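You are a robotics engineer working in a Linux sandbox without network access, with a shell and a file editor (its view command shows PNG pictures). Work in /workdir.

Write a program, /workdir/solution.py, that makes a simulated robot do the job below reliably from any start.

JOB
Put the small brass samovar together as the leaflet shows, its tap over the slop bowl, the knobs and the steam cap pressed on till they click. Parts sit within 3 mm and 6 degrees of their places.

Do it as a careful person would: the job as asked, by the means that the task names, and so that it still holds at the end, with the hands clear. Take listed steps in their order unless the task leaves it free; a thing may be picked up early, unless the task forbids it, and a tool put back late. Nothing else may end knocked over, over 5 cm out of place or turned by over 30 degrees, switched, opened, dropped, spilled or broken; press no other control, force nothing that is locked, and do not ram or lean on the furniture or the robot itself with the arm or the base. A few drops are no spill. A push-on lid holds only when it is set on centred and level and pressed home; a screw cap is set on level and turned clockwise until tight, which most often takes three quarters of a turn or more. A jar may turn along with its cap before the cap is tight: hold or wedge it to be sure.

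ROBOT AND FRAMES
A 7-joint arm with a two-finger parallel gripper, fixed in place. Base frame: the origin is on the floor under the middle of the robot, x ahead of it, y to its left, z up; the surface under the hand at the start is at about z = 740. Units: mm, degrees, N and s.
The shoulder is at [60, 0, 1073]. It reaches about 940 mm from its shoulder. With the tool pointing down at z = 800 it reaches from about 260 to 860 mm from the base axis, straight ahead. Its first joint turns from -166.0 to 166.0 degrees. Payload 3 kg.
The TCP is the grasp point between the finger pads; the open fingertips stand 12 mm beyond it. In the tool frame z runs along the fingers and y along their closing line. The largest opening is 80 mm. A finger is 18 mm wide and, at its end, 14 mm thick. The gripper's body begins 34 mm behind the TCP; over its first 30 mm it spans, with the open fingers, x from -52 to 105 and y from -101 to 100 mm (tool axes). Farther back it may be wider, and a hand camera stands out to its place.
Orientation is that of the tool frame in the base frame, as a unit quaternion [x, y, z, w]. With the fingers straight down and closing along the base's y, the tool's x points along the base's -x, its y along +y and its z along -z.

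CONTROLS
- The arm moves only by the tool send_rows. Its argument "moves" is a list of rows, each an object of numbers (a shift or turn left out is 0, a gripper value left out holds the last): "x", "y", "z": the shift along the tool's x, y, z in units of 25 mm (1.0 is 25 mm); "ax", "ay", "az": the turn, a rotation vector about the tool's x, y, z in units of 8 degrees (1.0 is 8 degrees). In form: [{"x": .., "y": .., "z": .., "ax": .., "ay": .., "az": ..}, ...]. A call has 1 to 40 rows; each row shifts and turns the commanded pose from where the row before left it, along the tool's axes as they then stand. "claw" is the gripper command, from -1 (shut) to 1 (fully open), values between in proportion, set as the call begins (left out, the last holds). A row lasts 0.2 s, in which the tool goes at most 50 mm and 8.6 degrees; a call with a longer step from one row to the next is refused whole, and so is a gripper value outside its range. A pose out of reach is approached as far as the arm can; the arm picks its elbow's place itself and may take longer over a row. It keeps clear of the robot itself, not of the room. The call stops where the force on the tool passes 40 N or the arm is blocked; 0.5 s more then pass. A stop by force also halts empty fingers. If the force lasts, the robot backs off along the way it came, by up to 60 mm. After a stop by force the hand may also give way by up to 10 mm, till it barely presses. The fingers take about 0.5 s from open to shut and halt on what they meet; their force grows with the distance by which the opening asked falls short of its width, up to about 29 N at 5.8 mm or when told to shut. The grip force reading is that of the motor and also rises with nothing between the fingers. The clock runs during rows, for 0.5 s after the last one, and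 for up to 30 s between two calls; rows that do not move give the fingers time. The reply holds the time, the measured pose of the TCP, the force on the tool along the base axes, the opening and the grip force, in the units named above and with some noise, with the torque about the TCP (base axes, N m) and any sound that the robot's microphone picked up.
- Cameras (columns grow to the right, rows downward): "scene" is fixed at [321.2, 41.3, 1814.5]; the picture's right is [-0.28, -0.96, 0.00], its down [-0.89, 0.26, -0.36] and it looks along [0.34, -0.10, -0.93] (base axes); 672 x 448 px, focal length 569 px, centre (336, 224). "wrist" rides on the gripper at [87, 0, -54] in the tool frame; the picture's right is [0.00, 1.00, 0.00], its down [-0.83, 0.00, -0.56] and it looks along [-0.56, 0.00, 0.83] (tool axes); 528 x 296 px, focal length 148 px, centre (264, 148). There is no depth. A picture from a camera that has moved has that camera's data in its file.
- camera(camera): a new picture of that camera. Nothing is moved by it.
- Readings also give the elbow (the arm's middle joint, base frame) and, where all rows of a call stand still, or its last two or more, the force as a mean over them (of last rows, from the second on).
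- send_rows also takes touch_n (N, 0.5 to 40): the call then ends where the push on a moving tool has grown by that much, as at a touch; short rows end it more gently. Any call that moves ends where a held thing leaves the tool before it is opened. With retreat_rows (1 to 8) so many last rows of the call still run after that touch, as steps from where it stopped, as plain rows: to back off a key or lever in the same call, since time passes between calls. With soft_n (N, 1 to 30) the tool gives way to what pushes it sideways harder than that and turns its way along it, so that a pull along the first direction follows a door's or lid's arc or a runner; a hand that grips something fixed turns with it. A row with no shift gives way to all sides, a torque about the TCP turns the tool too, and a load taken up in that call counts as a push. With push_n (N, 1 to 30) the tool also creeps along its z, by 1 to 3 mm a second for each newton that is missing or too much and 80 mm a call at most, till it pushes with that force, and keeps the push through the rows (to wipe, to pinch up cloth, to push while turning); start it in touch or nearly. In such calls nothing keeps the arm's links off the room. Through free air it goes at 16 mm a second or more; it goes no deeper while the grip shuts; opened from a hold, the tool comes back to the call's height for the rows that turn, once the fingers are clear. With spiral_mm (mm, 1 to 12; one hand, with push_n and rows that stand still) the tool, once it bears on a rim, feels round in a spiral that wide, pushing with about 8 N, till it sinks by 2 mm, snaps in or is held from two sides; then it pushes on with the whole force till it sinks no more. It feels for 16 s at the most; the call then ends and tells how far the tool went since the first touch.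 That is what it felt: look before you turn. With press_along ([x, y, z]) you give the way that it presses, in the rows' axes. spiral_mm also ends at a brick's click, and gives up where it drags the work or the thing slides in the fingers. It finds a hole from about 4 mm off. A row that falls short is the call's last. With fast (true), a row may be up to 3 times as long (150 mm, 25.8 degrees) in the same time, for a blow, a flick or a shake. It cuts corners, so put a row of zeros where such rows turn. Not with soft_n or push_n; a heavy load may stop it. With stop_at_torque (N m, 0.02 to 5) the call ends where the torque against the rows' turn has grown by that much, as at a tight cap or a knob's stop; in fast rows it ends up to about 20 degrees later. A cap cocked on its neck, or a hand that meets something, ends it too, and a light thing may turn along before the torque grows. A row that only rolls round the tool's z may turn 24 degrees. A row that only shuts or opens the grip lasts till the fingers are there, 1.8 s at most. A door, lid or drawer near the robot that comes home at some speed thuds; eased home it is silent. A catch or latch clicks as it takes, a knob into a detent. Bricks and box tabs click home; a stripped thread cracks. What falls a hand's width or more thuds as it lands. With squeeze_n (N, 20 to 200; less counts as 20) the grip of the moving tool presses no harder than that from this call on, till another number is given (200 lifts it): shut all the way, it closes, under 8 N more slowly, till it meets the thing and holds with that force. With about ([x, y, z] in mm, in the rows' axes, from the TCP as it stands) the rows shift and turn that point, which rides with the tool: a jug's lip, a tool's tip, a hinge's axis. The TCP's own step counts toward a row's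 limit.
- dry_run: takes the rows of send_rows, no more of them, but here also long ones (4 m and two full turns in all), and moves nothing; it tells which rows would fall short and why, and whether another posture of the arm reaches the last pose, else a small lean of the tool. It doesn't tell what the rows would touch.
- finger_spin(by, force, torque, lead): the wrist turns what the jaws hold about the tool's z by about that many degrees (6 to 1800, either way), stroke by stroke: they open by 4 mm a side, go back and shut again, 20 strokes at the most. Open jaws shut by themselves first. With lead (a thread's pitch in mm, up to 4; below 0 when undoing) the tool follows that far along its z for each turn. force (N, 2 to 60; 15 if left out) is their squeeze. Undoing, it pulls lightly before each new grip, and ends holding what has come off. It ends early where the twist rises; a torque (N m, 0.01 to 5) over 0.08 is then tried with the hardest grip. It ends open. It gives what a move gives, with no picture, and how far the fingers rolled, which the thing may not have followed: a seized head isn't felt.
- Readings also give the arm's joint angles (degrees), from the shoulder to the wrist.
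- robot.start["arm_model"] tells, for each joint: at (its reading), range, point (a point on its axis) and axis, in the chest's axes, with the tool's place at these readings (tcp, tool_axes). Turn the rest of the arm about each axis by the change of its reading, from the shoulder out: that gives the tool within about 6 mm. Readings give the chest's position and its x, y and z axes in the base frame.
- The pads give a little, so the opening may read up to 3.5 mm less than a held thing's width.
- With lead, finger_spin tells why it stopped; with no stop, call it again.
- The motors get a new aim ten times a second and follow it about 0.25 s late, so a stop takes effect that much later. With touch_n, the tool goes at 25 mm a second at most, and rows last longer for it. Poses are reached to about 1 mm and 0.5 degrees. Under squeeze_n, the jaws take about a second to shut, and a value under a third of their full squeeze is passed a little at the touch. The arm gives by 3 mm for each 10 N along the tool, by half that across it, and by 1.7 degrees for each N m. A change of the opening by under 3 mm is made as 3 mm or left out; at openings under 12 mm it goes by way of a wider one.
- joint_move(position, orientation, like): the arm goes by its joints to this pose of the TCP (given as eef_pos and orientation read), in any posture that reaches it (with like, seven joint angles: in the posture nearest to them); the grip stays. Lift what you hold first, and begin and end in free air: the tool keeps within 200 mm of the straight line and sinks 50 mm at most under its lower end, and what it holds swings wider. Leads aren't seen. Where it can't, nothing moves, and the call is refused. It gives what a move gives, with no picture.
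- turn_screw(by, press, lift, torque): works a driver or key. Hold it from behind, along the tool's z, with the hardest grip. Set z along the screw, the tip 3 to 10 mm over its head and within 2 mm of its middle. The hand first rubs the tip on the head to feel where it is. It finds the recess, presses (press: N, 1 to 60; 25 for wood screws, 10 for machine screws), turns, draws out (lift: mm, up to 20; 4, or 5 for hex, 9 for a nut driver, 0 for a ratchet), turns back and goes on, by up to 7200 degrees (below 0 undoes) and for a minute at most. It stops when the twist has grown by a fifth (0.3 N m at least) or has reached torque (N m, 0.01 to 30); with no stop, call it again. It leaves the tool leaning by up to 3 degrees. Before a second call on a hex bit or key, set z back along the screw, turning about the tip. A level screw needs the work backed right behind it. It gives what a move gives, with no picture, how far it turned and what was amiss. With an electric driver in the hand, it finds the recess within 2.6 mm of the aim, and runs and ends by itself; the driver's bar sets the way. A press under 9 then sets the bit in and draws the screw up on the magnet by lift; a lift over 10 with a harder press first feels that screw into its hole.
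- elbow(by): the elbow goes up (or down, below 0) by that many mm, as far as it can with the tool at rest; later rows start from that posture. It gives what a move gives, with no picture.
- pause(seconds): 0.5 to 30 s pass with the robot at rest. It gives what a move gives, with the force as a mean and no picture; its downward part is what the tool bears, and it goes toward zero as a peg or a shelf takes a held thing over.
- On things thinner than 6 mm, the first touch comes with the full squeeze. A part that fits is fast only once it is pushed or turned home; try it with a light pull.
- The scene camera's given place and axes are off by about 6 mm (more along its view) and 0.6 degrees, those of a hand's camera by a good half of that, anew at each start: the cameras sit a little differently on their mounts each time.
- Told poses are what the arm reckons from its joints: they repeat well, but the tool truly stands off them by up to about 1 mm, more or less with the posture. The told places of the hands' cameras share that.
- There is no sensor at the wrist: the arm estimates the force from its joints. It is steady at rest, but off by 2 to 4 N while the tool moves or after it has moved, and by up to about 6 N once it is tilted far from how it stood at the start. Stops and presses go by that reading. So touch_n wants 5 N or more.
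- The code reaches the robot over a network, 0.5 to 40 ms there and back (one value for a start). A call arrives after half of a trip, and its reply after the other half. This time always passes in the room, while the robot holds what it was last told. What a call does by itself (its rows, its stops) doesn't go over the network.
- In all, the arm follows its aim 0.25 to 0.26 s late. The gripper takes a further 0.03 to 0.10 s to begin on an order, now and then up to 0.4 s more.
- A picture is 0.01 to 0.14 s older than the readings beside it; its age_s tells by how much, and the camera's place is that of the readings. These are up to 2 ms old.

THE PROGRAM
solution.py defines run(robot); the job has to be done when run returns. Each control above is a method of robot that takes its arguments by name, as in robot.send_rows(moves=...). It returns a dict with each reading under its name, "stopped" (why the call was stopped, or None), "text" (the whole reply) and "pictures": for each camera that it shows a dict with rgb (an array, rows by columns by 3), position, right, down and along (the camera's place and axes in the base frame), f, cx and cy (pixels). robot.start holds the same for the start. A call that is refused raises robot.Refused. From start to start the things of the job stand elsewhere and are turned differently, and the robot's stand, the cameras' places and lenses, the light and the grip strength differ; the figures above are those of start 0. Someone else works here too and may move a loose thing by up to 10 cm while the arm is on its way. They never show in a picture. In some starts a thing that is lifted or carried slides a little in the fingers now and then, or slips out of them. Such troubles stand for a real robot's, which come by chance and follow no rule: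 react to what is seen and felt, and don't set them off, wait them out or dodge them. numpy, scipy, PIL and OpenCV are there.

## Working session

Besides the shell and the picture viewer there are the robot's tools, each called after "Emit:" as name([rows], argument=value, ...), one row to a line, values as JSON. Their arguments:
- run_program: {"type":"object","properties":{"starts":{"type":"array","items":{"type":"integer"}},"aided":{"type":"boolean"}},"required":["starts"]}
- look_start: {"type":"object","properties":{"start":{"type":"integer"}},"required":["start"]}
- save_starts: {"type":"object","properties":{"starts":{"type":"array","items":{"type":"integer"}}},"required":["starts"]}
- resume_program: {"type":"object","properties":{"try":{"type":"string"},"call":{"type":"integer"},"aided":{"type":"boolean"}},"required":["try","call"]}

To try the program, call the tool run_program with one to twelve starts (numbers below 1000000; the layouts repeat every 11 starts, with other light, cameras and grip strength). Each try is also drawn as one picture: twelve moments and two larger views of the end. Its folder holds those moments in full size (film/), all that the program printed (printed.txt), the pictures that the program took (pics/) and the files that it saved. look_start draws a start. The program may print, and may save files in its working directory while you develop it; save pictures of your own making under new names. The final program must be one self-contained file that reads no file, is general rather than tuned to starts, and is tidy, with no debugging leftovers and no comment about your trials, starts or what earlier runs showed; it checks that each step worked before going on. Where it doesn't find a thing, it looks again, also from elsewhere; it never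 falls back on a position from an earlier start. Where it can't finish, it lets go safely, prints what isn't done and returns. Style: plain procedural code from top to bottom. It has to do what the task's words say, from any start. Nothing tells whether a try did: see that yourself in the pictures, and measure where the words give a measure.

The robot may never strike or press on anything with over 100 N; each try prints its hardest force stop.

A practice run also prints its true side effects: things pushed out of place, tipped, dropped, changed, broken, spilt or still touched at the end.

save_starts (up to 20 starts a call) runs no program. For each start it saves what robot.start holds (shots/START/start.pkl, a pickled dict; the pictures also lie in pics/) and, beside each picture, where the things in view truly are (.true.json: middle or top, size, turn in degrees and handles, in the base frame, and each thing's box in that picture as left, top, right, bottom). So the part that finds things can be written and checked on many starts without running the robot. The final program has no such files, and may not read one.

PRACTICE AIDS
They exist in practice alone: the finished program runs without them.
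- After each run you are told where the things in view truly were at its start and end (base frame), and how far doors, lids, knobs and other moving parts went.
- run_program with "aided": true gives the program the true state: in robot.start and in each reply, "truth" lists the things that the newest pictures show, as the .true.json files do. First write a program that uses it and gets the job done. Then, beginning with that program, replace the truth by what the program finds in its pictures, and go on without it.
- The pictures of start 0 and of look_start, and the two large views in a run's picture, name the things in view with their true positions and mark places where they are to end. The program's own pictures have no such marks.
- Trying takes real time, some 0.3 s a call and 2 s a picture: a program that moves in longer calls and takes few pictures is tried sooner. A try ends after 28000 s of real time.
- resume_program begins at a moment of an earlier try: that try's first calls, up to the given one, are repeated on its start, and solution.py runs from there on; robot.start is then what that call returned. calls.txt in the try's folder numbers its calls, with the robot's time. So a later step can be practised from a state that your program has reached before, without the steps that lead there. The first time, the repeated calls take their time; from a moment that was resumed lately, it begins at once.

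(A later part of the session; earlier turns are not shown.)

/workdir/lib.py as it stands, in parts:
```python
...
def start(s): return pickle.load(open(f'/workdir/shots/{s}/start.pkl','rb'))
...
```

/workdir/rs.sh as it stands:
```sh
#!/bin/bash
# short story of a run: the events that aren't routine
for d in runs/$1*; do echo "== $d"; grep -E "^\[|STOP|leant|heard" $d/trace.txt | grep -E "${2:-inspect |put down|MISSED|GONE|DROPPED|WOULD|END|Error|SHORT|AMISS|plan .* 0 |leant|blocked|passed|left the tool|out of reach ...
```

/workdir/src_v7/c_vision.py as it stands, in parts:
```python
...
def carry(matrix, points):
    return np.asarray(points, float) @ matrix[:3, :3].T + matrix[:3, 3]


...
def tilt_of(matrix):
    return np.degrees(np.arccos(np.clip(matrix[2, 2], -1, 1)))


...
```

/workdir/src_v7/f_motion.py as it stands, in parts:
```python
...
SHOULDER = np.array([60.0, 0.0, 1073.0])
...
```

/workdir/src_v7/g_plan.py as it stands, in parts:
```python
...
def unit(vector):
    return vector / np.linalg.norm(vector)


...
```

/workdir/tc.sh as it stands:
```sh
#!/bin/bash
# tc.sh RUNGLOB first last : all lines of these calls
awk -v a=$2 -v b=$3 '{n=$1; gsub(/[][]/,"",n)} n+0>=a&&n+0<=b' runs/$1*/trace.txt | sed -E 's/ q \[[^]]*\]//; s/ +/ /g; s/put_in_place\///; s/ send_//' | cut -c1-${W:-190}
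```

```bash
cd /workdir && W=135 ./rs.sh 039_start63 'inspect |put down|MISSED|GONE|DROPPED|WOULD|END|Error|SHORT|AMISS|RESEAT|TILTED|MAKE|blocked|passed|out of reach|plan .* 0 ' | grep -v elbow | head -40
```

```text
== runs/039_start63
[58] GONE ['collar']
[71] inspect collar at [550.5 285.7 762.9] 0.69 [550.9 285.9 740. ] t0 d0 TRUE [550.0, 286.0, 762.0] t0
[213] RESEAT lid
[242] DROPPED steam cap [479.3 66.4 763.3] yaw 19 tilt 0
[255] inspect steam cap at [498.5 67.2 749.3] 0.72 [500.8 68.4 756.6] t160 d-160 None
[277] inspect steam cap at [503.1 67.4 748. ] 0.72 [500.6 68.3 756.6] t160 d-159 None
[299] inspect steam cap at [501.8 68.3 748. ] 0.70 [500.6 68.6 756.4] t159 d-154 None
[318] inspect steam cap at [502.9 67.5 748. ] 0.74 [500.5 68.5 756.8] t159 d-155 None
[342] inspect steam cap at [498.4 67.8 749.3] 0.71 [500.9 68.5 756.4] t160 d-162 None
[361] inspect steam cap at [502. 68.5 748. ] 0.76 [501.2 68.3 756.2] t158 d-161 None
[383] inspect steam cap at [498.1 67.5 749.3] 0.72 [500.8 68.3 756.4] t160 d-162 None
[402] inspect steam cap at [502.6 67.5 748. ] 0.75 [500.6 68.3 756.9] t164 d-160 None
[426] inspect steam cap at [498.8 66.9 749.3] 0.67 [500.8 68.5 756.9] t164 d-160 None
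[448] inspect steam cap at [501.9 68.3 748. ] 0.74 [500.4 68.2 756.9] t164 d-163 None
[469] inspect steam cap at [498.7 66.5 749.3] 0.75 [500.8 68.8 756.9] t164 d-160 None
[491] inspect steam cap at [502.4 68.3 748. ] 0.72 [501.1 68.4 756.6] t160 d-161 None
[510] inspect steam cap at [498.5 65.6 749.3] 0.75 [501. 68.4 756.5] t160 d-161 None
[533] inspect steam cap at [499.4 66.6 749.3] 0.75 [500.9 68.5 756.1] t159 d-157 None
[534] END built 9 pictures 165 cpu 163
```

```bash
cd /workdir && W=200 ./tc.sh 039_start58 13 13 | head; W=260 ./tc.sh 039_start58 128 168 | grep -v picture | sed -E 's/assemble\///; s/find_again\/<genexpr>\/search_for/SF/; s/inspect\/look_round\/look_from/ILL/' | cut -c1-250
```

```text
 [13] picture 5 assemble/survey
[13] survey [ 3.8 0. -1.2 -0.2 -0.5 0. ] []
[13] plan ash cup 209 [('0.00', '[669.6 195.8 763. ] yaw 15 tilt 0', 345, 34.8)]
 [128] install/pick_up/SF/look_from/raise_elbow elbow {'by': 150} t 227.4 [526.2, -170.1, 930.1] F [-0.2, -0.8, -0.8] w 0.0 13.8 ['out of reach, approached as far as the arm can: row 1']
[129] search key []
 [130] install/pick_up/SF/look_from/travel t 230.2 [560.4, -280.2, 930.1] F [-0.8, -1.6, -0.6] w 0.0 14.5 
 [131] install/pick_up/SF/look_from/raise_elbow elbow {'by': 150} t 231.1 [560.4, -280.2, 930.0] F [-0.8, -1.7, -0.6] w 0.0 14.3 ['out of reach, approached as far as the arm can: row 1']
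[132] search key [(0.0, '[571.9 -70.9 791.8] t180 d180'), (0.0, '[591. -33.1 753.7] t102 d-120')]
 [133] install/pick_up/SF/look_from/travel t 235.0 [559.5, 0.1, 930.0] F [-0.3, -0.5, -0.7] w 0.0 15.0 
[134] search key [(0.0, '[571.9 -70.9 791.8] t180 d180'), (0.0, '[591. -33.1 753.7] t102 d-120')]
 [135] install/pick_up/SF/look_from/travel t 238.7 [559.7, 280.3, 930.1] F [-0.6, -0.7, 0.2] w 0.0 14.4 
[136] search key [(0.0, '[571.9 -70.9 791.8] t180 d180'), (0.0, '[591. -33.1 753.7] t102 d-120')]
 [137] install/pick_up/SF/look_from/travel t 242.2 [770.6, 280.2, 929.5] F [0.0, -0.4, 0.4] w 0.0 14.7 
[138] search key [(0.29, '[757.8 21.8 753.7] t102 d-123'), (0.21, '[739.2 45.4 740. ] t0 d0'), (0.17, '[736.4 24.5 753.7] t102 d-66')]
 [139] install/pick_up/SF/look_from/travel t 246.2 [780.2, 0.2, 930.3] F [-0.7, -0.8, 0.0] w 0.0 13.9 
[140] search key [(0.49, '[ 851.6 -131.3 740. ] t0 d0'), (0.29, '[757.8 21.8 753.7] t102 d-123'), (0.26, '[737.8 27.9 740. ] t0 d0')]
 [141] install/pick_up/SF/ILL/travel t 250.9 [832.4, -145.8, 863.3] F [0.6, -1.4, -1.4] w 0.0 14.8 
 [142] install/pick_up/SF/ILL/raise_elbow elbow {'by': 150} t 251.7 [832.5, -145.8, 863.6] F [0.6, -1.4, -1.4] w 0.0 14.3 ['out of reach, approached as far as the arm can: row 1']
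 [144] install/pick_up/SF/ILL/travel t 258.2 [829.2, -108.7, 860.4] F [-0.8, -0.8, -1.2] w 0.0 14.4 
 [146] install/pick_up/SF/ILL/travel t 262.0 [836.1, -118.6, 848.9] F [-0.6, -1.5, -0.8] w 0.0 14.3 
 [147] install/pick_up/SF/ILL/raise_elbow elbow {'by': 150} t 262.8 [836.1, -118.6, 848.9] F [-0.7, -1.5, -0.7] w 0.0 13.9 ['out of reach, approached as far as the arm can: row 1']
[148] fits 0.18 [712.2 -59.9 796.2] t169 d-41 | 0.17 [719.7 -87.4 757.6] t102 d-158 | 0.12 [718.1 -66.6 791.8] t180 d-172
[148] inspect key at [ 851.7 -131.3 767.3] 0.18 [712.2 -59.9 796.2] t169 d-41 [{'name': 'tap key', 'centre': [568.0, -80.0, 772.0], 'size': [28.0, 18.0, 52.0], 'yaw': -109.0, 'tilt': 0, 'foot_top_z': [746.0, 798.0]}]
 [149] install/pick_up/SF/look_from/travel t 272.1 [770.0, -279.8, 930.0] F [-0.3, -1.1, -0.8] w 0.0 13.9 
[150] search key [(0.49, '[ 851.6 -131.3 740. ] t0 d0'), (0.29, '[757.8 21.8 753.7] t102 d-123'), (0.26, '[737.8 27.9 740. ] t0 d0')]
 [151] install/pick_up/SF/look_from/travel t 276.6 [620.0, -520.5, 930.2] F [-0.6, -0.4, -1.7] w 0.0 14.2 
[152] search key [(0.49, '[ 851.6 -131.3 740. ] t0 d0'), (0.29, '[757.8 21.8 753.7] t102 d-123'), (0.26, '[737.8 27.9 740. ] t0 d0')]
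 [153] install/pick_up/SF/look_from/travel t 280.9 [399.9, -400.0, 930.0] F [-0.8, -0.9, 0.3] w 0.0 14.2 
 [154] install/pick_up/SF/look_from/raise_elbow elbow {'by': 150} t 281.7 [399.9, -400.0, 930.0] F [-0.9, -0.9, 0.2] w 0.0 14.6 ['out of reach, approached as far as the arm can: row 1']
[155] search key [(0.51, '[610.5 -44.7 753.7] t102 d60'), (0.49, '[ 851.6 -131.3 740. ] t0 d0'), (0.39, '[740.1 -3.4 791.8] t180 d180')]
 [156] install/pick_up/SF/ILL/travel t 286.8 [640.7, -32.8, 850.4] F [-0.9, -0.7, -0.5] w 0.0 13.9 
 [158] install/pick_up/SF/ILL/travel t 290.8 [642.0, -12.4, 805.8] F [-0.9, -1.0, -1.9] w 0.0 14.3 
 [160] install/pick_up/SF/ILL/travel t 296.7 [606.7, -11.4, 814.5] F [0.0, 0.2, -1.0] w 0.0 13.9 
 [161] install/pick_up/SF/ILL/raise_elbow elbow {'by': 150} t 297.7 [606.7, -11.4, 814.7] F [0.6, 0.1, -0.5] w 0.0 14.0 ['out of reach, approached as far as the arm can: row 1']
[162] fits 0.38 [691.5 22.1 753.7] t102 d3 | 0.37 [694.3 43.2 749.6] t95 d-18 | 0.37 [693.1 40.5 753.7] t102 d-17
[162] inspect key at [624. -21.6 748.1] 0.38 [691.5 22.1 753.7] t102 d3 [{'name': 'tap key', 'centre': [568.0, -80.0, 772.0], 'size': [28.0, 18.0, 52.0], 'yaw': -109.0, 'tilt': 0, 'foot_top_z': [746.0, 798.0]}]
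 [163] install/pick_up/SF/ILL/travel t 308.6 [749.9, -21.8, 897.5] F [0.2, -0.6, 2.3] w 0.0 0.4 STOP stopped in row 37: the force on the tool passed its limit at 81 N (the readings are from a 
 [165] install/pick_up/SF/ILL/travel t 312.4 [760.1, -4.0, 912.8] F [-1.3, -0.7, -0.8] w 0.0 0.0 
 [167] install/pick_up/SF/ILL/travel t 316.9 [740.3, 16.5, 897.4] F [-1.0, -0.2, 0.9] w 1.1 0.1 STOP stopped in row 20: the force on the tool passed its limit at 62 N (the readings are from a 
 [168] install/pick_up/SF/ILL/raise_elbow elbow {'by': 150} t 317.7 [740.5, 16.6, 897.5] F [-0.8, -0.3, 0.2] w 1.1 0.0 ['out of reach, approached as far as the arm can: row 1']
```

```bash
cd /workdir && cat dev.py | head -70; cat pv.py
```

```text
import pickle,glob,sys,time,json,re
for _f in sorted(glob.glob('/workdir/src/[a-z]_*.py')): exec(compile(open(_f).read(),_f,'exec'))
FLIP=np.diag([-1.,1,-1,1])
def loadlog(run):
    return pickle.load(open(glob.glob(f'/workdir/runs/{run:03d}_*')[0]+'/log.pkl','rb'))
def oldview(p,corr=np.eye(4)):
    H=np.eye(4); H[:3,:3]=Rotation.from_quat(p['quat']).as_matrix(); H[:3,3]=p['tcp']
    return prepare(p,corr,H@FLIP if p['cam']=='wrist' else None,p['width'])
def overlay(view,things,K=4,half=None,tag='',others=()):
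    im=(255*np.clip(view['rgb'][:,:,::-1],0,1)**0.8).astype(np.uint8)
    im=cv2.resize(im,None,fx=K,fy=K,interpolation=cv2.INTER_CUBIC); allp=[]
    for n,T in things:
        P,t,o=visible_edges(view,n,T,[x for x in things if x[1] is not T]+list(others))
        if not len(P): continue
        px=project(view,carry(T,P)); allp.append(px)
        for q,oo in zip((px+.5)*K-.5,o): cv2.circle(im,(int(q[0]*16),int(q[1]*16)),14,(0,0,255) if oo else (255,80,0),-1,cv2.LINE_AA,4)
    if half:
        px=np.vstack(allp) if allp else view['centre'][None]; c=(px.min(0)+px.max(0))/2*K
        im=cv2.getRectSubPix(im,(2*half,2*half),(float(int(c[0])+.5),float(int(c[1])+.5)))
    if view['f']<200: im=im[::-1,::-1].copy()
    cv2.putText(im,tag,(3,14),0,.5,(0,255,255),1)
    return im
def sheet(ims,cols,out='/workdir/pics/a.png'):
    ims=list(ims)
    while len(ims)%cols: ims.append(ims[0]*0)
    cv2.imwrite(out,np.vstack([np.hstack(ims[i:i+cols]) for i in range(0,len(ims),cols)]))
np.set_printoptions(precision=2,suppress=True,linewidth=170)
def view_of(p,corr=None):
    if 'hand' not in p: return oldview(p,np.eye(4) if corr is None else corr)
    q=dict(p); q['rgb']=cv2.imdecode(p['rgb'],1)
    if p['cam']!='wrist': return prepare(q,np.eye(4))
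    return prepare(q,p['mount'] if corr is None else corr,p['hand'],p['opening'])
def load15(s):
    return pickle.load(open(f'/workdir/runs/015_start{s}/log.pkl','rb'))
NAMES={'stand':'samovar stand','slop bowl':'slop bowl','ash cup':'ash cup','collar':'draught collar','grate':'fire grate','body':'samovar body','tube':'fire tube','key':'tap key','ring':'rim ring','lid':'brass lid','crown':'samovar crown','teapot':'flowered teapot','sieve':'leaf sieve','china lid':'china lid','knob':'lid knob','steam cap':'steam cap'}
BACK={v:k for k,v in NAMES.items()}
def things_of(t):
    if not t: return []
    return t['things'] if isinstance(t,dict) else t
def tpose(t):
    n=BACK.get(t['name']); T=pose((*t['centre'][:2],t['foot_top_z'][0]),t['yaw']+90)
    return T@pose(({'stand':36.3,'body':26}.get(n,0),0,0))
def raw(p,g=.8):
    im=cv2.imdecode(p['rgb'],1)[:,:,::-1]
    if p['cam']=='wrist': im=im[::-1,::-1]
    return np.ascontiguousarray((255*(im/255.)**g).astype(np.uint8))
from scipy.optimize import least_squares
NOM=np.array([[0,.83,.56,-86.61],[1,0,0,-.1],[0,.56,-.83,54.41],[0,0,0,1.]])
def vec(M): return np.array([*M[:3,3],*Rotation.from_matrix(M[:3,:3]).as_rotvec(degrees=True)])
def say(*a): print(*a)
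def P(T): return f'{T[:3,3]} yaw {yaw_of(T):.0f} tilt {tilt_of(T):.0f}'
def ERR(*a): return ''
def AXIS(T): return f'{T[:3,3].round(1)} t{tilt_of(T):.0f} d{np.degrees(np.arctan2(T[1,2],T[0,2])):.0f}'
TRUTH={}
def restore(run,call):
    d=glob.glob(f'/workdir/runs/{run}*')[0]; L=pickle.load(open(d+'/log.pkl','rb')); room.update(pickle.load(open(d+'/room.pkl','rb')))
    k=max(i for i,p in enumerate(L) if p['call']<=call); p=L[k]
    world.clear(); world.update(p['world']); built[:]=p['built']; arm.update(hand=p['hand'],aim=p['hand'],opening=p['opening'],mount=p['mount'])
    return L,k
def cview(p):
    v=view_of(p); add_colours(v,room['tint']); return v
import sys
from dev import *
# pv.py RUNDIR name pics... : crops round a part, raw and with its model drawn
L=pickle.load(open(glob.glob('runs/'+sys.argv[1]+'*')[0]+'/log.pkl','rb')); ims=[]; K=int(sys.argv[3]); half=150
for i in map(int,sys.argv[4:]):
    p=L[i]; v=view_of(p); W=(L[i+1] if i+1<len(L) else p)['world']; n=sys.argv[2]; th=[(n,W[n])]; ot=[x for x in W.items() if x[0]!=n]
    px=project(v,carry(W[n],SURFACES[n].mean(0)))*K
    big=cv2.resize((255*np.clip(v['rgb'][:,:,::-1],0,1)**0.7).astype(np.uint8),None,fx=K,fy=K,interpolation=cv2.INTER_CUBIC)
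    a=cv2.getRectSubPix(big,(2*half,2*half),(float(px[0]),float(px[1])))[::-1,::-1].copy(); cv2.putText(a,f"{i} {p['tag']}",(3,14),0,.5,(0,255,255),1)
    ims.append(np.vstack([a,overlay(v,th,K,half,others=ot)]))
sheet(ims,min(len(ims),5))
```

```bash
cd /workdir && W=200 ./tc.sh 039_start58 92 127 | grep -v 'elbow' | sed -E 's/assemble\///; s/find_again\/<genexpr>\/search_for/SF/; s/inspect\/look_round\/look_from/ILL/' | cut -c1-190
```

```text
 [92] install/pick_up t 166.8 [840.8, 223.2, 860.2] F [-1.1, -1.1, -0.3] w 56.2 0.0 
 [93] picture 27 install/pick_up
[93] fit body match 0.29 loose 0.39 [ 0.6 -0.5 -1. -0.1 0.1 -0.2]
[93] sight body [841.1 224.5 740. ] yaw -8 tilt 0 match 0.29 shape 0.92 err [-1.6 0.1 0. ] 0.4
 [94] install/pick_up t 168.1 [840.5, 224.6, 853.7] F [-1.0, -0.4, -0.3] w 56.2 0.0 
 [95] install/pick_up {'touch_n': 9} t 169.8 [841.1, 224.5, 832.5] F [0.1, -1.2, -1.1] w 56.2 0.0 
 [96] install/pick_up/set_fingers {'claw': 1.0} t 175.7 [841.3, 224.3, 831.8] F [-0.3, -2.6, -0.3] w 74.9 0.1 
 [97] picture 28 install/pick_up
[97] gripped body 74.9 match 0.21 [-0.4 0.3 0.4 0.1 0. 0.4] err [-1.9 0.2 0. ] 0.8
 [98] install/pick_up t 176.8 [840.4, 224.3, 837.3] F [0.1, -2.7, -6.4] w 74.9 0.0 
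 [99] install/set_in t 184.6 [786.8, 10.8, 912.4] F [0.3, -0.4, -7.0] w 74.9 0.0 
 [100] picture 29 install/set_in
[100] held body [ 0. -1.1] match 0.27 [-0.2 -1.1 -0.2] 0.29
[100] turned in hand 1.79725346661408e-16
[100] stack 1 [-0.6 -0.1 0.2] match 0.67 err [-1.3 -0.7 0. ] 0.1
[100] guide collar [-0.1 0.2 -0. ] match 0.80 err [-1.5 -0.3 0. ]
[100] in sight 0.06
 [101] install/set_in/lower t 186.1 [787.2, 10.7, 905.5] F [-0.1, -0.6, -6.5] w 74.9 0.0 
 [102] install/set_in/lower t 186.9 [787.5, 10.6, 902.3] F [-0.2, -0.5, -6.0] w 74.9 0.0 
 [103] install/set_in/lower {'touch_n': 8} t 189.0 [787.5, 10.5, 883.5] F [-0.2, -1.3, -6.3] w 74.9 0.1 
[103] lowered (0, 0) [0.5 0.3 1.3] -6.3
 [104] install/let_go/set_fingers {'claw': 0.5} t 190.5 [787.7, 10.2, 885.3] F [0.0, -0.9, -2.1] w 60.1 0.0 
 [105] install/let_go t 192.0 [787.5, 10.3, 912.3] F [-0.5, -1.0, -2.0] w 60.1 0.1 
 [106] install/put_in_place {'claw': 1.0} t 193.3 [787.5, 10.3, 932.5] F [-0.9, -1.8, -1.3] w 79.9 0.1 
 [107] picture 30 install/put_in_place
[107] fit body match 0.31 loose 0.39 [ 0.1 -0.3 -1. 0. 0.5 -0.3]
[107] placed body [ 0.6 0.6 0. 0. 0. -0.3] match 0.31 err [-2. -0.3 0. ] -0.3
[107] plan key 29 [('0.46', '[568. -78. 789.] yaw 70 tilt 0', 0, 26.7)]
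 [108] install/pick_up/look_from/travel t 197.4 [606.0, -92.5, 830.4] F [-0.5, -0.9, -0.6] w 79.9 0.0 
 [109] picture 31 install/pick_up/look_from
 [110] install/pick_up/travel {'claw': 0.15} t 202.0 [568.1, -78.9, 868.0] F [-0.7, -0.6, -2.3] w 46.1 0.0 
 [111] picture 32 install/pick_up
[111] fit key match 0.37 loose 0.42 [-0.4 0.9 -0.2 1.5 0.9 -2.4]
[111] sight key [567.3 -79.5 746. ] yaw 161 tilt 0 match 0.37 shape 0.49 err [-0.7 -0.5 0. ] -177.1
[111] plan key 28 [('0.01', '[567.3 -79.5 789. ] yaw -19 tilt 0', 180, 26.7)]
 [112] install/pick_up/look_from/travel t 204.8 [580.2, -42.4, 830.1] F [-0.2, -0.5, -1.8] w 46.1 0.0 
 [113] picture 33 install/pick_up/look_from
 [114] install/pick_up/travel {'claw': 0.15} t 209.4 [567.6, -79.5, 867.0] F [-1.1, -0.8, -1.4] w 46.1 0.1 
 [115] picture 34 install/pick_up
[115] fit key match 0.41 loose 0.43 [-0.2 0.6 -0.4 1.1 0.1 -0.7]
[115] sight key [567.3 -79.4 746. ] yaw 160 tilt 0 match 0.41 shape 0.54 err [-0.7 -0.4 0. ] -178.2
 [116] install/pick_up t 211.5 [567.7, -79.6, 822.5] F [-0.6, -0.7, 0.1] w 46.1 0.1 
 [117] picture 35 install/pick_up
[117] fit key match 0.39 loose 0.43 [-0.2 0.3 -0.6 0.6 0. -0.5]
[117] sight key [567.2 -79.5 746. ] yaw 160 tilt 0 match 0.39 shape 0.57 err [-0.8 -0.5 0. ] -178.5
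 [118] install/pick_up t 212.5 [567.6, -79.4, 816.3] F [0.1, -0.1, -0.1] w 46.1 0.0 
 [119] install/pick_up {'touch_n': 9} t 214.5 [567.6, -79.5, 789.0] F [-1.6, -1.2, -1.3] w 46.1 0.0 
 [120] install/pick_up/set_fingers {'claw': -1.0} t 215.8 [567.5, -79.5, 788.9] F [-1.5, -1.2, -1.0] w 26.6 29.2 
 [121] picture 36 install/pick_up
[121] gripped key 26.6 match 0.38 [-0.6 -0.4 0.1 0.1 0. -0.3] err [-1.2 -0.7 0. ] -178.5
 [122] install/pick_up t 217.5 [566.9, -79.8, 814.3] F [-1.4, -1.7, -0.7] w 0.0 13.9 STOP stopped in row 5: the held thing left the tool; the commanded pose is now the measured one 
 [123] install/pick_up/SF/look_from/travel t 220.5 [576.4, -79.8, 930.4] F [-1.8, -0.3, -1.3] w 0.0 14.6 
 [124] picture 37 install/pick_up/SF/look_from
 [125] install/pick_up/SF/look_from/travel t 223.3 [526.0, 9.6, 930.2] F [-0.1, -0.9, -1.3] w 0.0 14.6 
 [126] picture 38 install/pick_up/SF/look_from
[126] search key []
 [127] install/pick_up/SF/look_from/travel t 226.6 [526.2, -170.1, 930.1] F [-0.1, -0.8, -0.8] w 0.0 14.3 
```

```bash
cd /workdir && W=200 ./tc.sh 039_start63 255 300 | grep -vE 'elbow|search' | sed -E 's/assemble\///; s/find_again\/<genexpr>\/search_for/SF/; s/inspect\/look_round\/look_from/ILL/' | cut -c1-190; python3 pv.py 039_start63 'steam cap' 8 $(grep -E '\[(251|253|255|257|259)\] picture' runs/039_start63/trace.txt | awk '{print $3}')
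```

```text
[255] fits 0.72 [500.8 68.4 756.6] t160 d-160 | 0.72 [500.8 68.4 756.6] t160 d-160 | 0.72 [500.7 68.4 756.6] t160 d-160
[255] inspect steam cap at [498.5 67.2 749.3] 0.72 [500.8 68.4 756.6] t160 d-160 None
[255] plan steam cap 603 [('32.29', '[493.1 65.6 764.9] yaw 20 tilt 32', None, np.float64(15.5))]
 [257] install/pick_up/travel {'claw': -0.16} t 473.9 [492.5, 65.3, 834.1] F [0.8, 0.7, 0.8] w 33.5 0.1 
 [259] picture 74 install/pick_up
[259] fit steam cap match 0.37 loose 0.38 [-0.5 0. 0.1 -0.5 0.5 -0. ]
[259] sight steam cap [501.1 69. 756.6] yaw 3 tilt 160 match 0.37 shape 0.90 
 [260] install/pick_up t 476.2 [493.4, 66.1, 820.0] F [1.2, 1.3, 1.7] w 33.5 0.1 ['out of reach, approached as far as the arm can: row 2 (row 2: joint 6 at its end (1 is at the shoulder); sh
 [261] picture 75 install/pick_up
[261] fit steam cap match 0.35 loose 0.37 [-1. -0. 0.3 -1.6 0.6 -0. ]
[261] sight steam cap [500.9 69.1 756.6] yaw 3 tilt 160 match 0.35 shape 0.86 
 [262] install/pick_up t 478.3 [496.7, 65.7, 796.9] F [0.5, 0.5, 0.0] w 33.5 0.0 
 [263] install/pick_up {'touch_n': 9} t 479.2 [496.6, 65.6, 792.7] F [1.1, 2.0, 1.3] w 33.5 0.0 ['out of reach, approached as far as the arm can: row 2 (row 2: joint 6 at its end (1 is at th
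 [264] install/pick_up t 480.3 [496.9, 65.5, 816.8] F [1.9, 0.5, -1.6] w 33.5 0.2 
[277] fits 0.72 [500.6 68.3 756.6] t160 d-159 | 0.71 [500.6 68.3 756.6] t160 d-159 | 0.71 [500.6 68.3 756.6] t160 d-158
[277] inspect steam cap at [503.1 67.4 748. ] 0.72 [500.6 68.3 756.6] t160 d-159 None
[277] plan steam cap 609 [('32.56', '[493.1 65.3 764.9] yaw 21 tilt 32', None, np.float64(15.6))]
 [279] install/pick_up/travel {'claw': -0.16} t 518.2 [493.3, 65.1, 834.1] F [1.1, 0.3, -0.2] w 33.5 0.0 
 [281] picture 81 install/pick_up
[281] fit steam cap match 0.35 loose 0.38 [-0.5 0.1 0.2 -0. 1.5 -0. ]
[281] sight steam cap [501.1 68.8 756.6] yaw -0 tilt 160 match 0.35 shape 0.90 
 [282] install/pick_up t 520.1 [493.7, 65.5, 815.7] F [1.1, 0.4, 1.9] w 33.5 0.0 ['out of reach, approached as far as the arm can: row 2 (row 2: joint 6 at its end (1 is at the shoulder); sh
 [283] picture 82 install/pick_up
[283] fit steam cap match 0.38 loose 0.37 [-0.8 0.2 0.1 -0.1 1.1 0. ]
[283] sight steam cap [500.8 68.8 756.6] yaw -0 tilt 160 match 0.38 shape 0.90 
 [284] install/pick_up t 522.0 [496.4, 65.5, 798.3] F [1.2, 0.6, 1.4] w 33.5 0.0 
 [285] install/pick_up {'touch_n': 9} t 522.9 [496.8, 65.0, 795.0] F [1.8, 1.0, 0.9] w 33.5 0.0 ['out of reach, approached as far as the arm can: row 2 (row 2: joint 6 at its end (1 is at th
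 [286] install/pick_up t 524.0 [497.2, 64.9, 818.7] F [1.1, 1.5, 0.8] w 33.5 0.1 
[299] fits 0.70 [500.6 68.6 756.4] t159 d-154 | 0.70 [500.5 68.6 756.5] t159 d-154 | 0.69 [500.5 68.6 756.4] t159 d-153
[299] inspect steam cap at [501.8 68.3 748. ] 0.70 [500.6 68.6 756.4] t159 d-154 None
[299] plan steam cap 335 [('32.08', '[492.9 64.9 764.9] yaw 26 tilt 32', None, np.float64(15.2))]
```

View /workdir/pics/a.png

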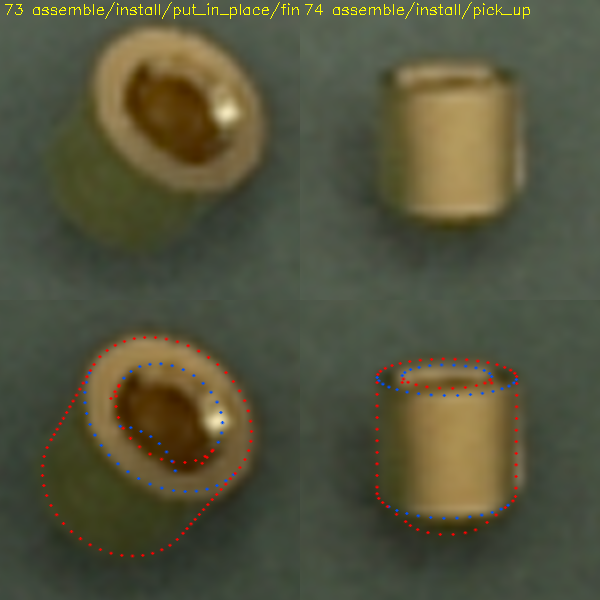

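```bash
cd /workdir && grep -E '^   \[(257|258|260|262|263)\]' runs/039_start63/trace.txt | sed -E 's/assemble\///' | cut -c1-330; python3 - <<'EOF'
import pickle
s=pickle.load(open('/workdir/shots/0/start.pkl','rb'))
print([j['range'] for j in s['arm_model']['joints']] if 'joints' in s['arm_model'] else s['arm_model'])
EOF
cat > q6.py <<'EOF'
from dev import *
def wrist_bend(hand):
    flange = carry(hand, (0, 0, 207))
    wrist = flange - 88 * unit(flange - SHOULDER)
    for _ in range(3):
        span, out = np.clip(np.linalg.norm(wrist - SHOULDER), 100, 719), unit(wrist - SHOULDER)
        left = unit(np.array([-out[1], out[0], 0]))
        dip = np.arccos((span ** 2 + 393 ** 2 - 327 ** 2) / (2 * 393 * span)) + np.radians(12)
        along = out * np.cos(dip) + np.cross(left, out) * np.sin(dip)
        side = unit(np.cross(hand[:3, 2], along))
        side *= np.sign(side @ left)
        wrist = flange - 88 * np.cross(side, hand[:3, 2])
    return np.degrees(np.arccos(-along@hand[:3,2]))
out=[]
for d in ['039_start63','039_start55','038_start45']:
    L=pickle.load(open(f'runs/{d}/log.pkl','rb')); Q={}
    for l in open(f'runs/{d}/trace.txt'):
        m=re.match(r'   \[(\d+)\].* q \[([^]]*)\]',l)
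        if m: Q[int(m.group(1))]=list(map(int,m.group(2).split(',')))
    for p in L:
        if p['call']-1 in Q: out.append((wrist_bend(p['hand']),Q[p['call']-1][5],tilt_of(p['hand']),Q[p['call']-1][2]))
o=np.array(out); print(np.percentile(o[:,0]-o[:,1],[0,5,50,95,100])); print(o[np.argsort(-o[:,1])][::4][:12]); print(o[np.argsort(o[:,1])][:4])
EOF
python3 q6.py
```

```text
   [257] install/pick_up/travel send_ {'claw': -0.16} t 473.9 [492.5, 65.3, 834.1] F [0.8, 0.7, 0.8] w 33.5 0.1 q [-31, 22, 36, 163, 4, -31, -24]  
   [258] install/pick_up/raise_elbow elbow {'by': 150} t 475.1 [492.6, 65.2, 834.2] F [0.9, 0.9, 1.4] w 33.5 0.0 q [-14, 19, 17, 162, -9, -31, -10]  ['out of reach, approached as far as the arm can: row 1']
   [260] install/pick_up send_  t 476.2 [493.4, 66.1, 820.0] F [1.2, 1.3, 1.7] w 33.5 0.1 q [-21, 23, 25, 162, -1, -33, -19]  ['out of reach, approached as far as the arm can: row 2 (row 2: joint 6 at its end (1 is at the shoulder); short by 8.0 mm and 0.0 degrees)']
   [262] install/pick_up send_  t 478.3 [496.7, 65.7, 796.9] F [0.5, 0.5, 0.0] w 33.5 0.0 q [-20, 28, 24, 159, -1, -32, -20]  
   [263] install/pick_up send_ {'touch_n': 9} t 479.2 [496.6, 65.6, 792.7] F [1.1, 2.0, 1.3] w 33.5 0.0 q [-20, 29, 23, 158, -1, -33, -21]  ['out of reach, approached as far as the arm can: row 2 (row 2: joint 6 at its end (1 is at the shoulder); short by 3.0 mm and 0.0 degrees)']
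{'at': [-23.4, -31.24, -14.55, 147.91, -8.41, 62.77, -32.06], 'range': [[-164.0, 164.0], [-99.0, 99.0], [-164.0, 164.0], [6.0, 174.0], [-164.0, 164.0], [-33.0, 179.0], [-209.0, 119.0]], 'point': [[60.0, 0.0, 0.0], [60.0, 0.0, 0.0], [-90.4, 65.1, 270.2], [-36.0, 18.9, 311.6], [278.7, -192.2, 208.4], [278.7, -192.2, 208.4], [353.3, -238.8, 101.4]], 'axis': [[0.0, 0.0, 1.0], [0.3971, 0.9178, 0.0], [-0.4759, 0.2059, 0.855], [0.5815, 0.8031, 0.1303], [0.7538, -0.4715, -0.4577], [0.5304, 0.8477, 0.0002], [-0.0001, 0.0003, -1.0]], 'slides': [False, False, False, False, False, False, False], 'tcp': [353.3, -238.8, 1.4], 'tool_axes': [[-1.0, -0.0004, 0.0001], [-0.0004, 1.0, 0.0003], [-0.0001, 0.0003, -1.0]]}
[-10.53  -6.92  -0.23  61.98  68.14]
[[ 81.51  82.     0.26  -8.  ]
 [ 79.94  80.     0.11 -13.  ]
 [ 78.89  79.     0.11  -8.  ]
 [ 75.68  76.     0.23   5.  ]
 [ 75.18  75.     3.9    2.  ]
 [ 74.13  74.     4.15   2.  ]
 [ 71.69  73.     0.11 -21.  ]
 [ 71.29  71.     0.26  -3.  ]
 [ 69.84  70.     0.    -1.  ]
 [ 70.15  70.     0.    -1.  ]
 [ 68.72  69.     0.16  -7.  ]
 [ 67.25  67.     0.36  -8.  ]]
[[  35.14  -33.     31.57   36.  ]
 [  34.88  -33.     31.69 -147.  ]
 [  34.11  -33.     31.92   25.  ]
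 [  34.05  -33.     31.68   27.  ]]
```

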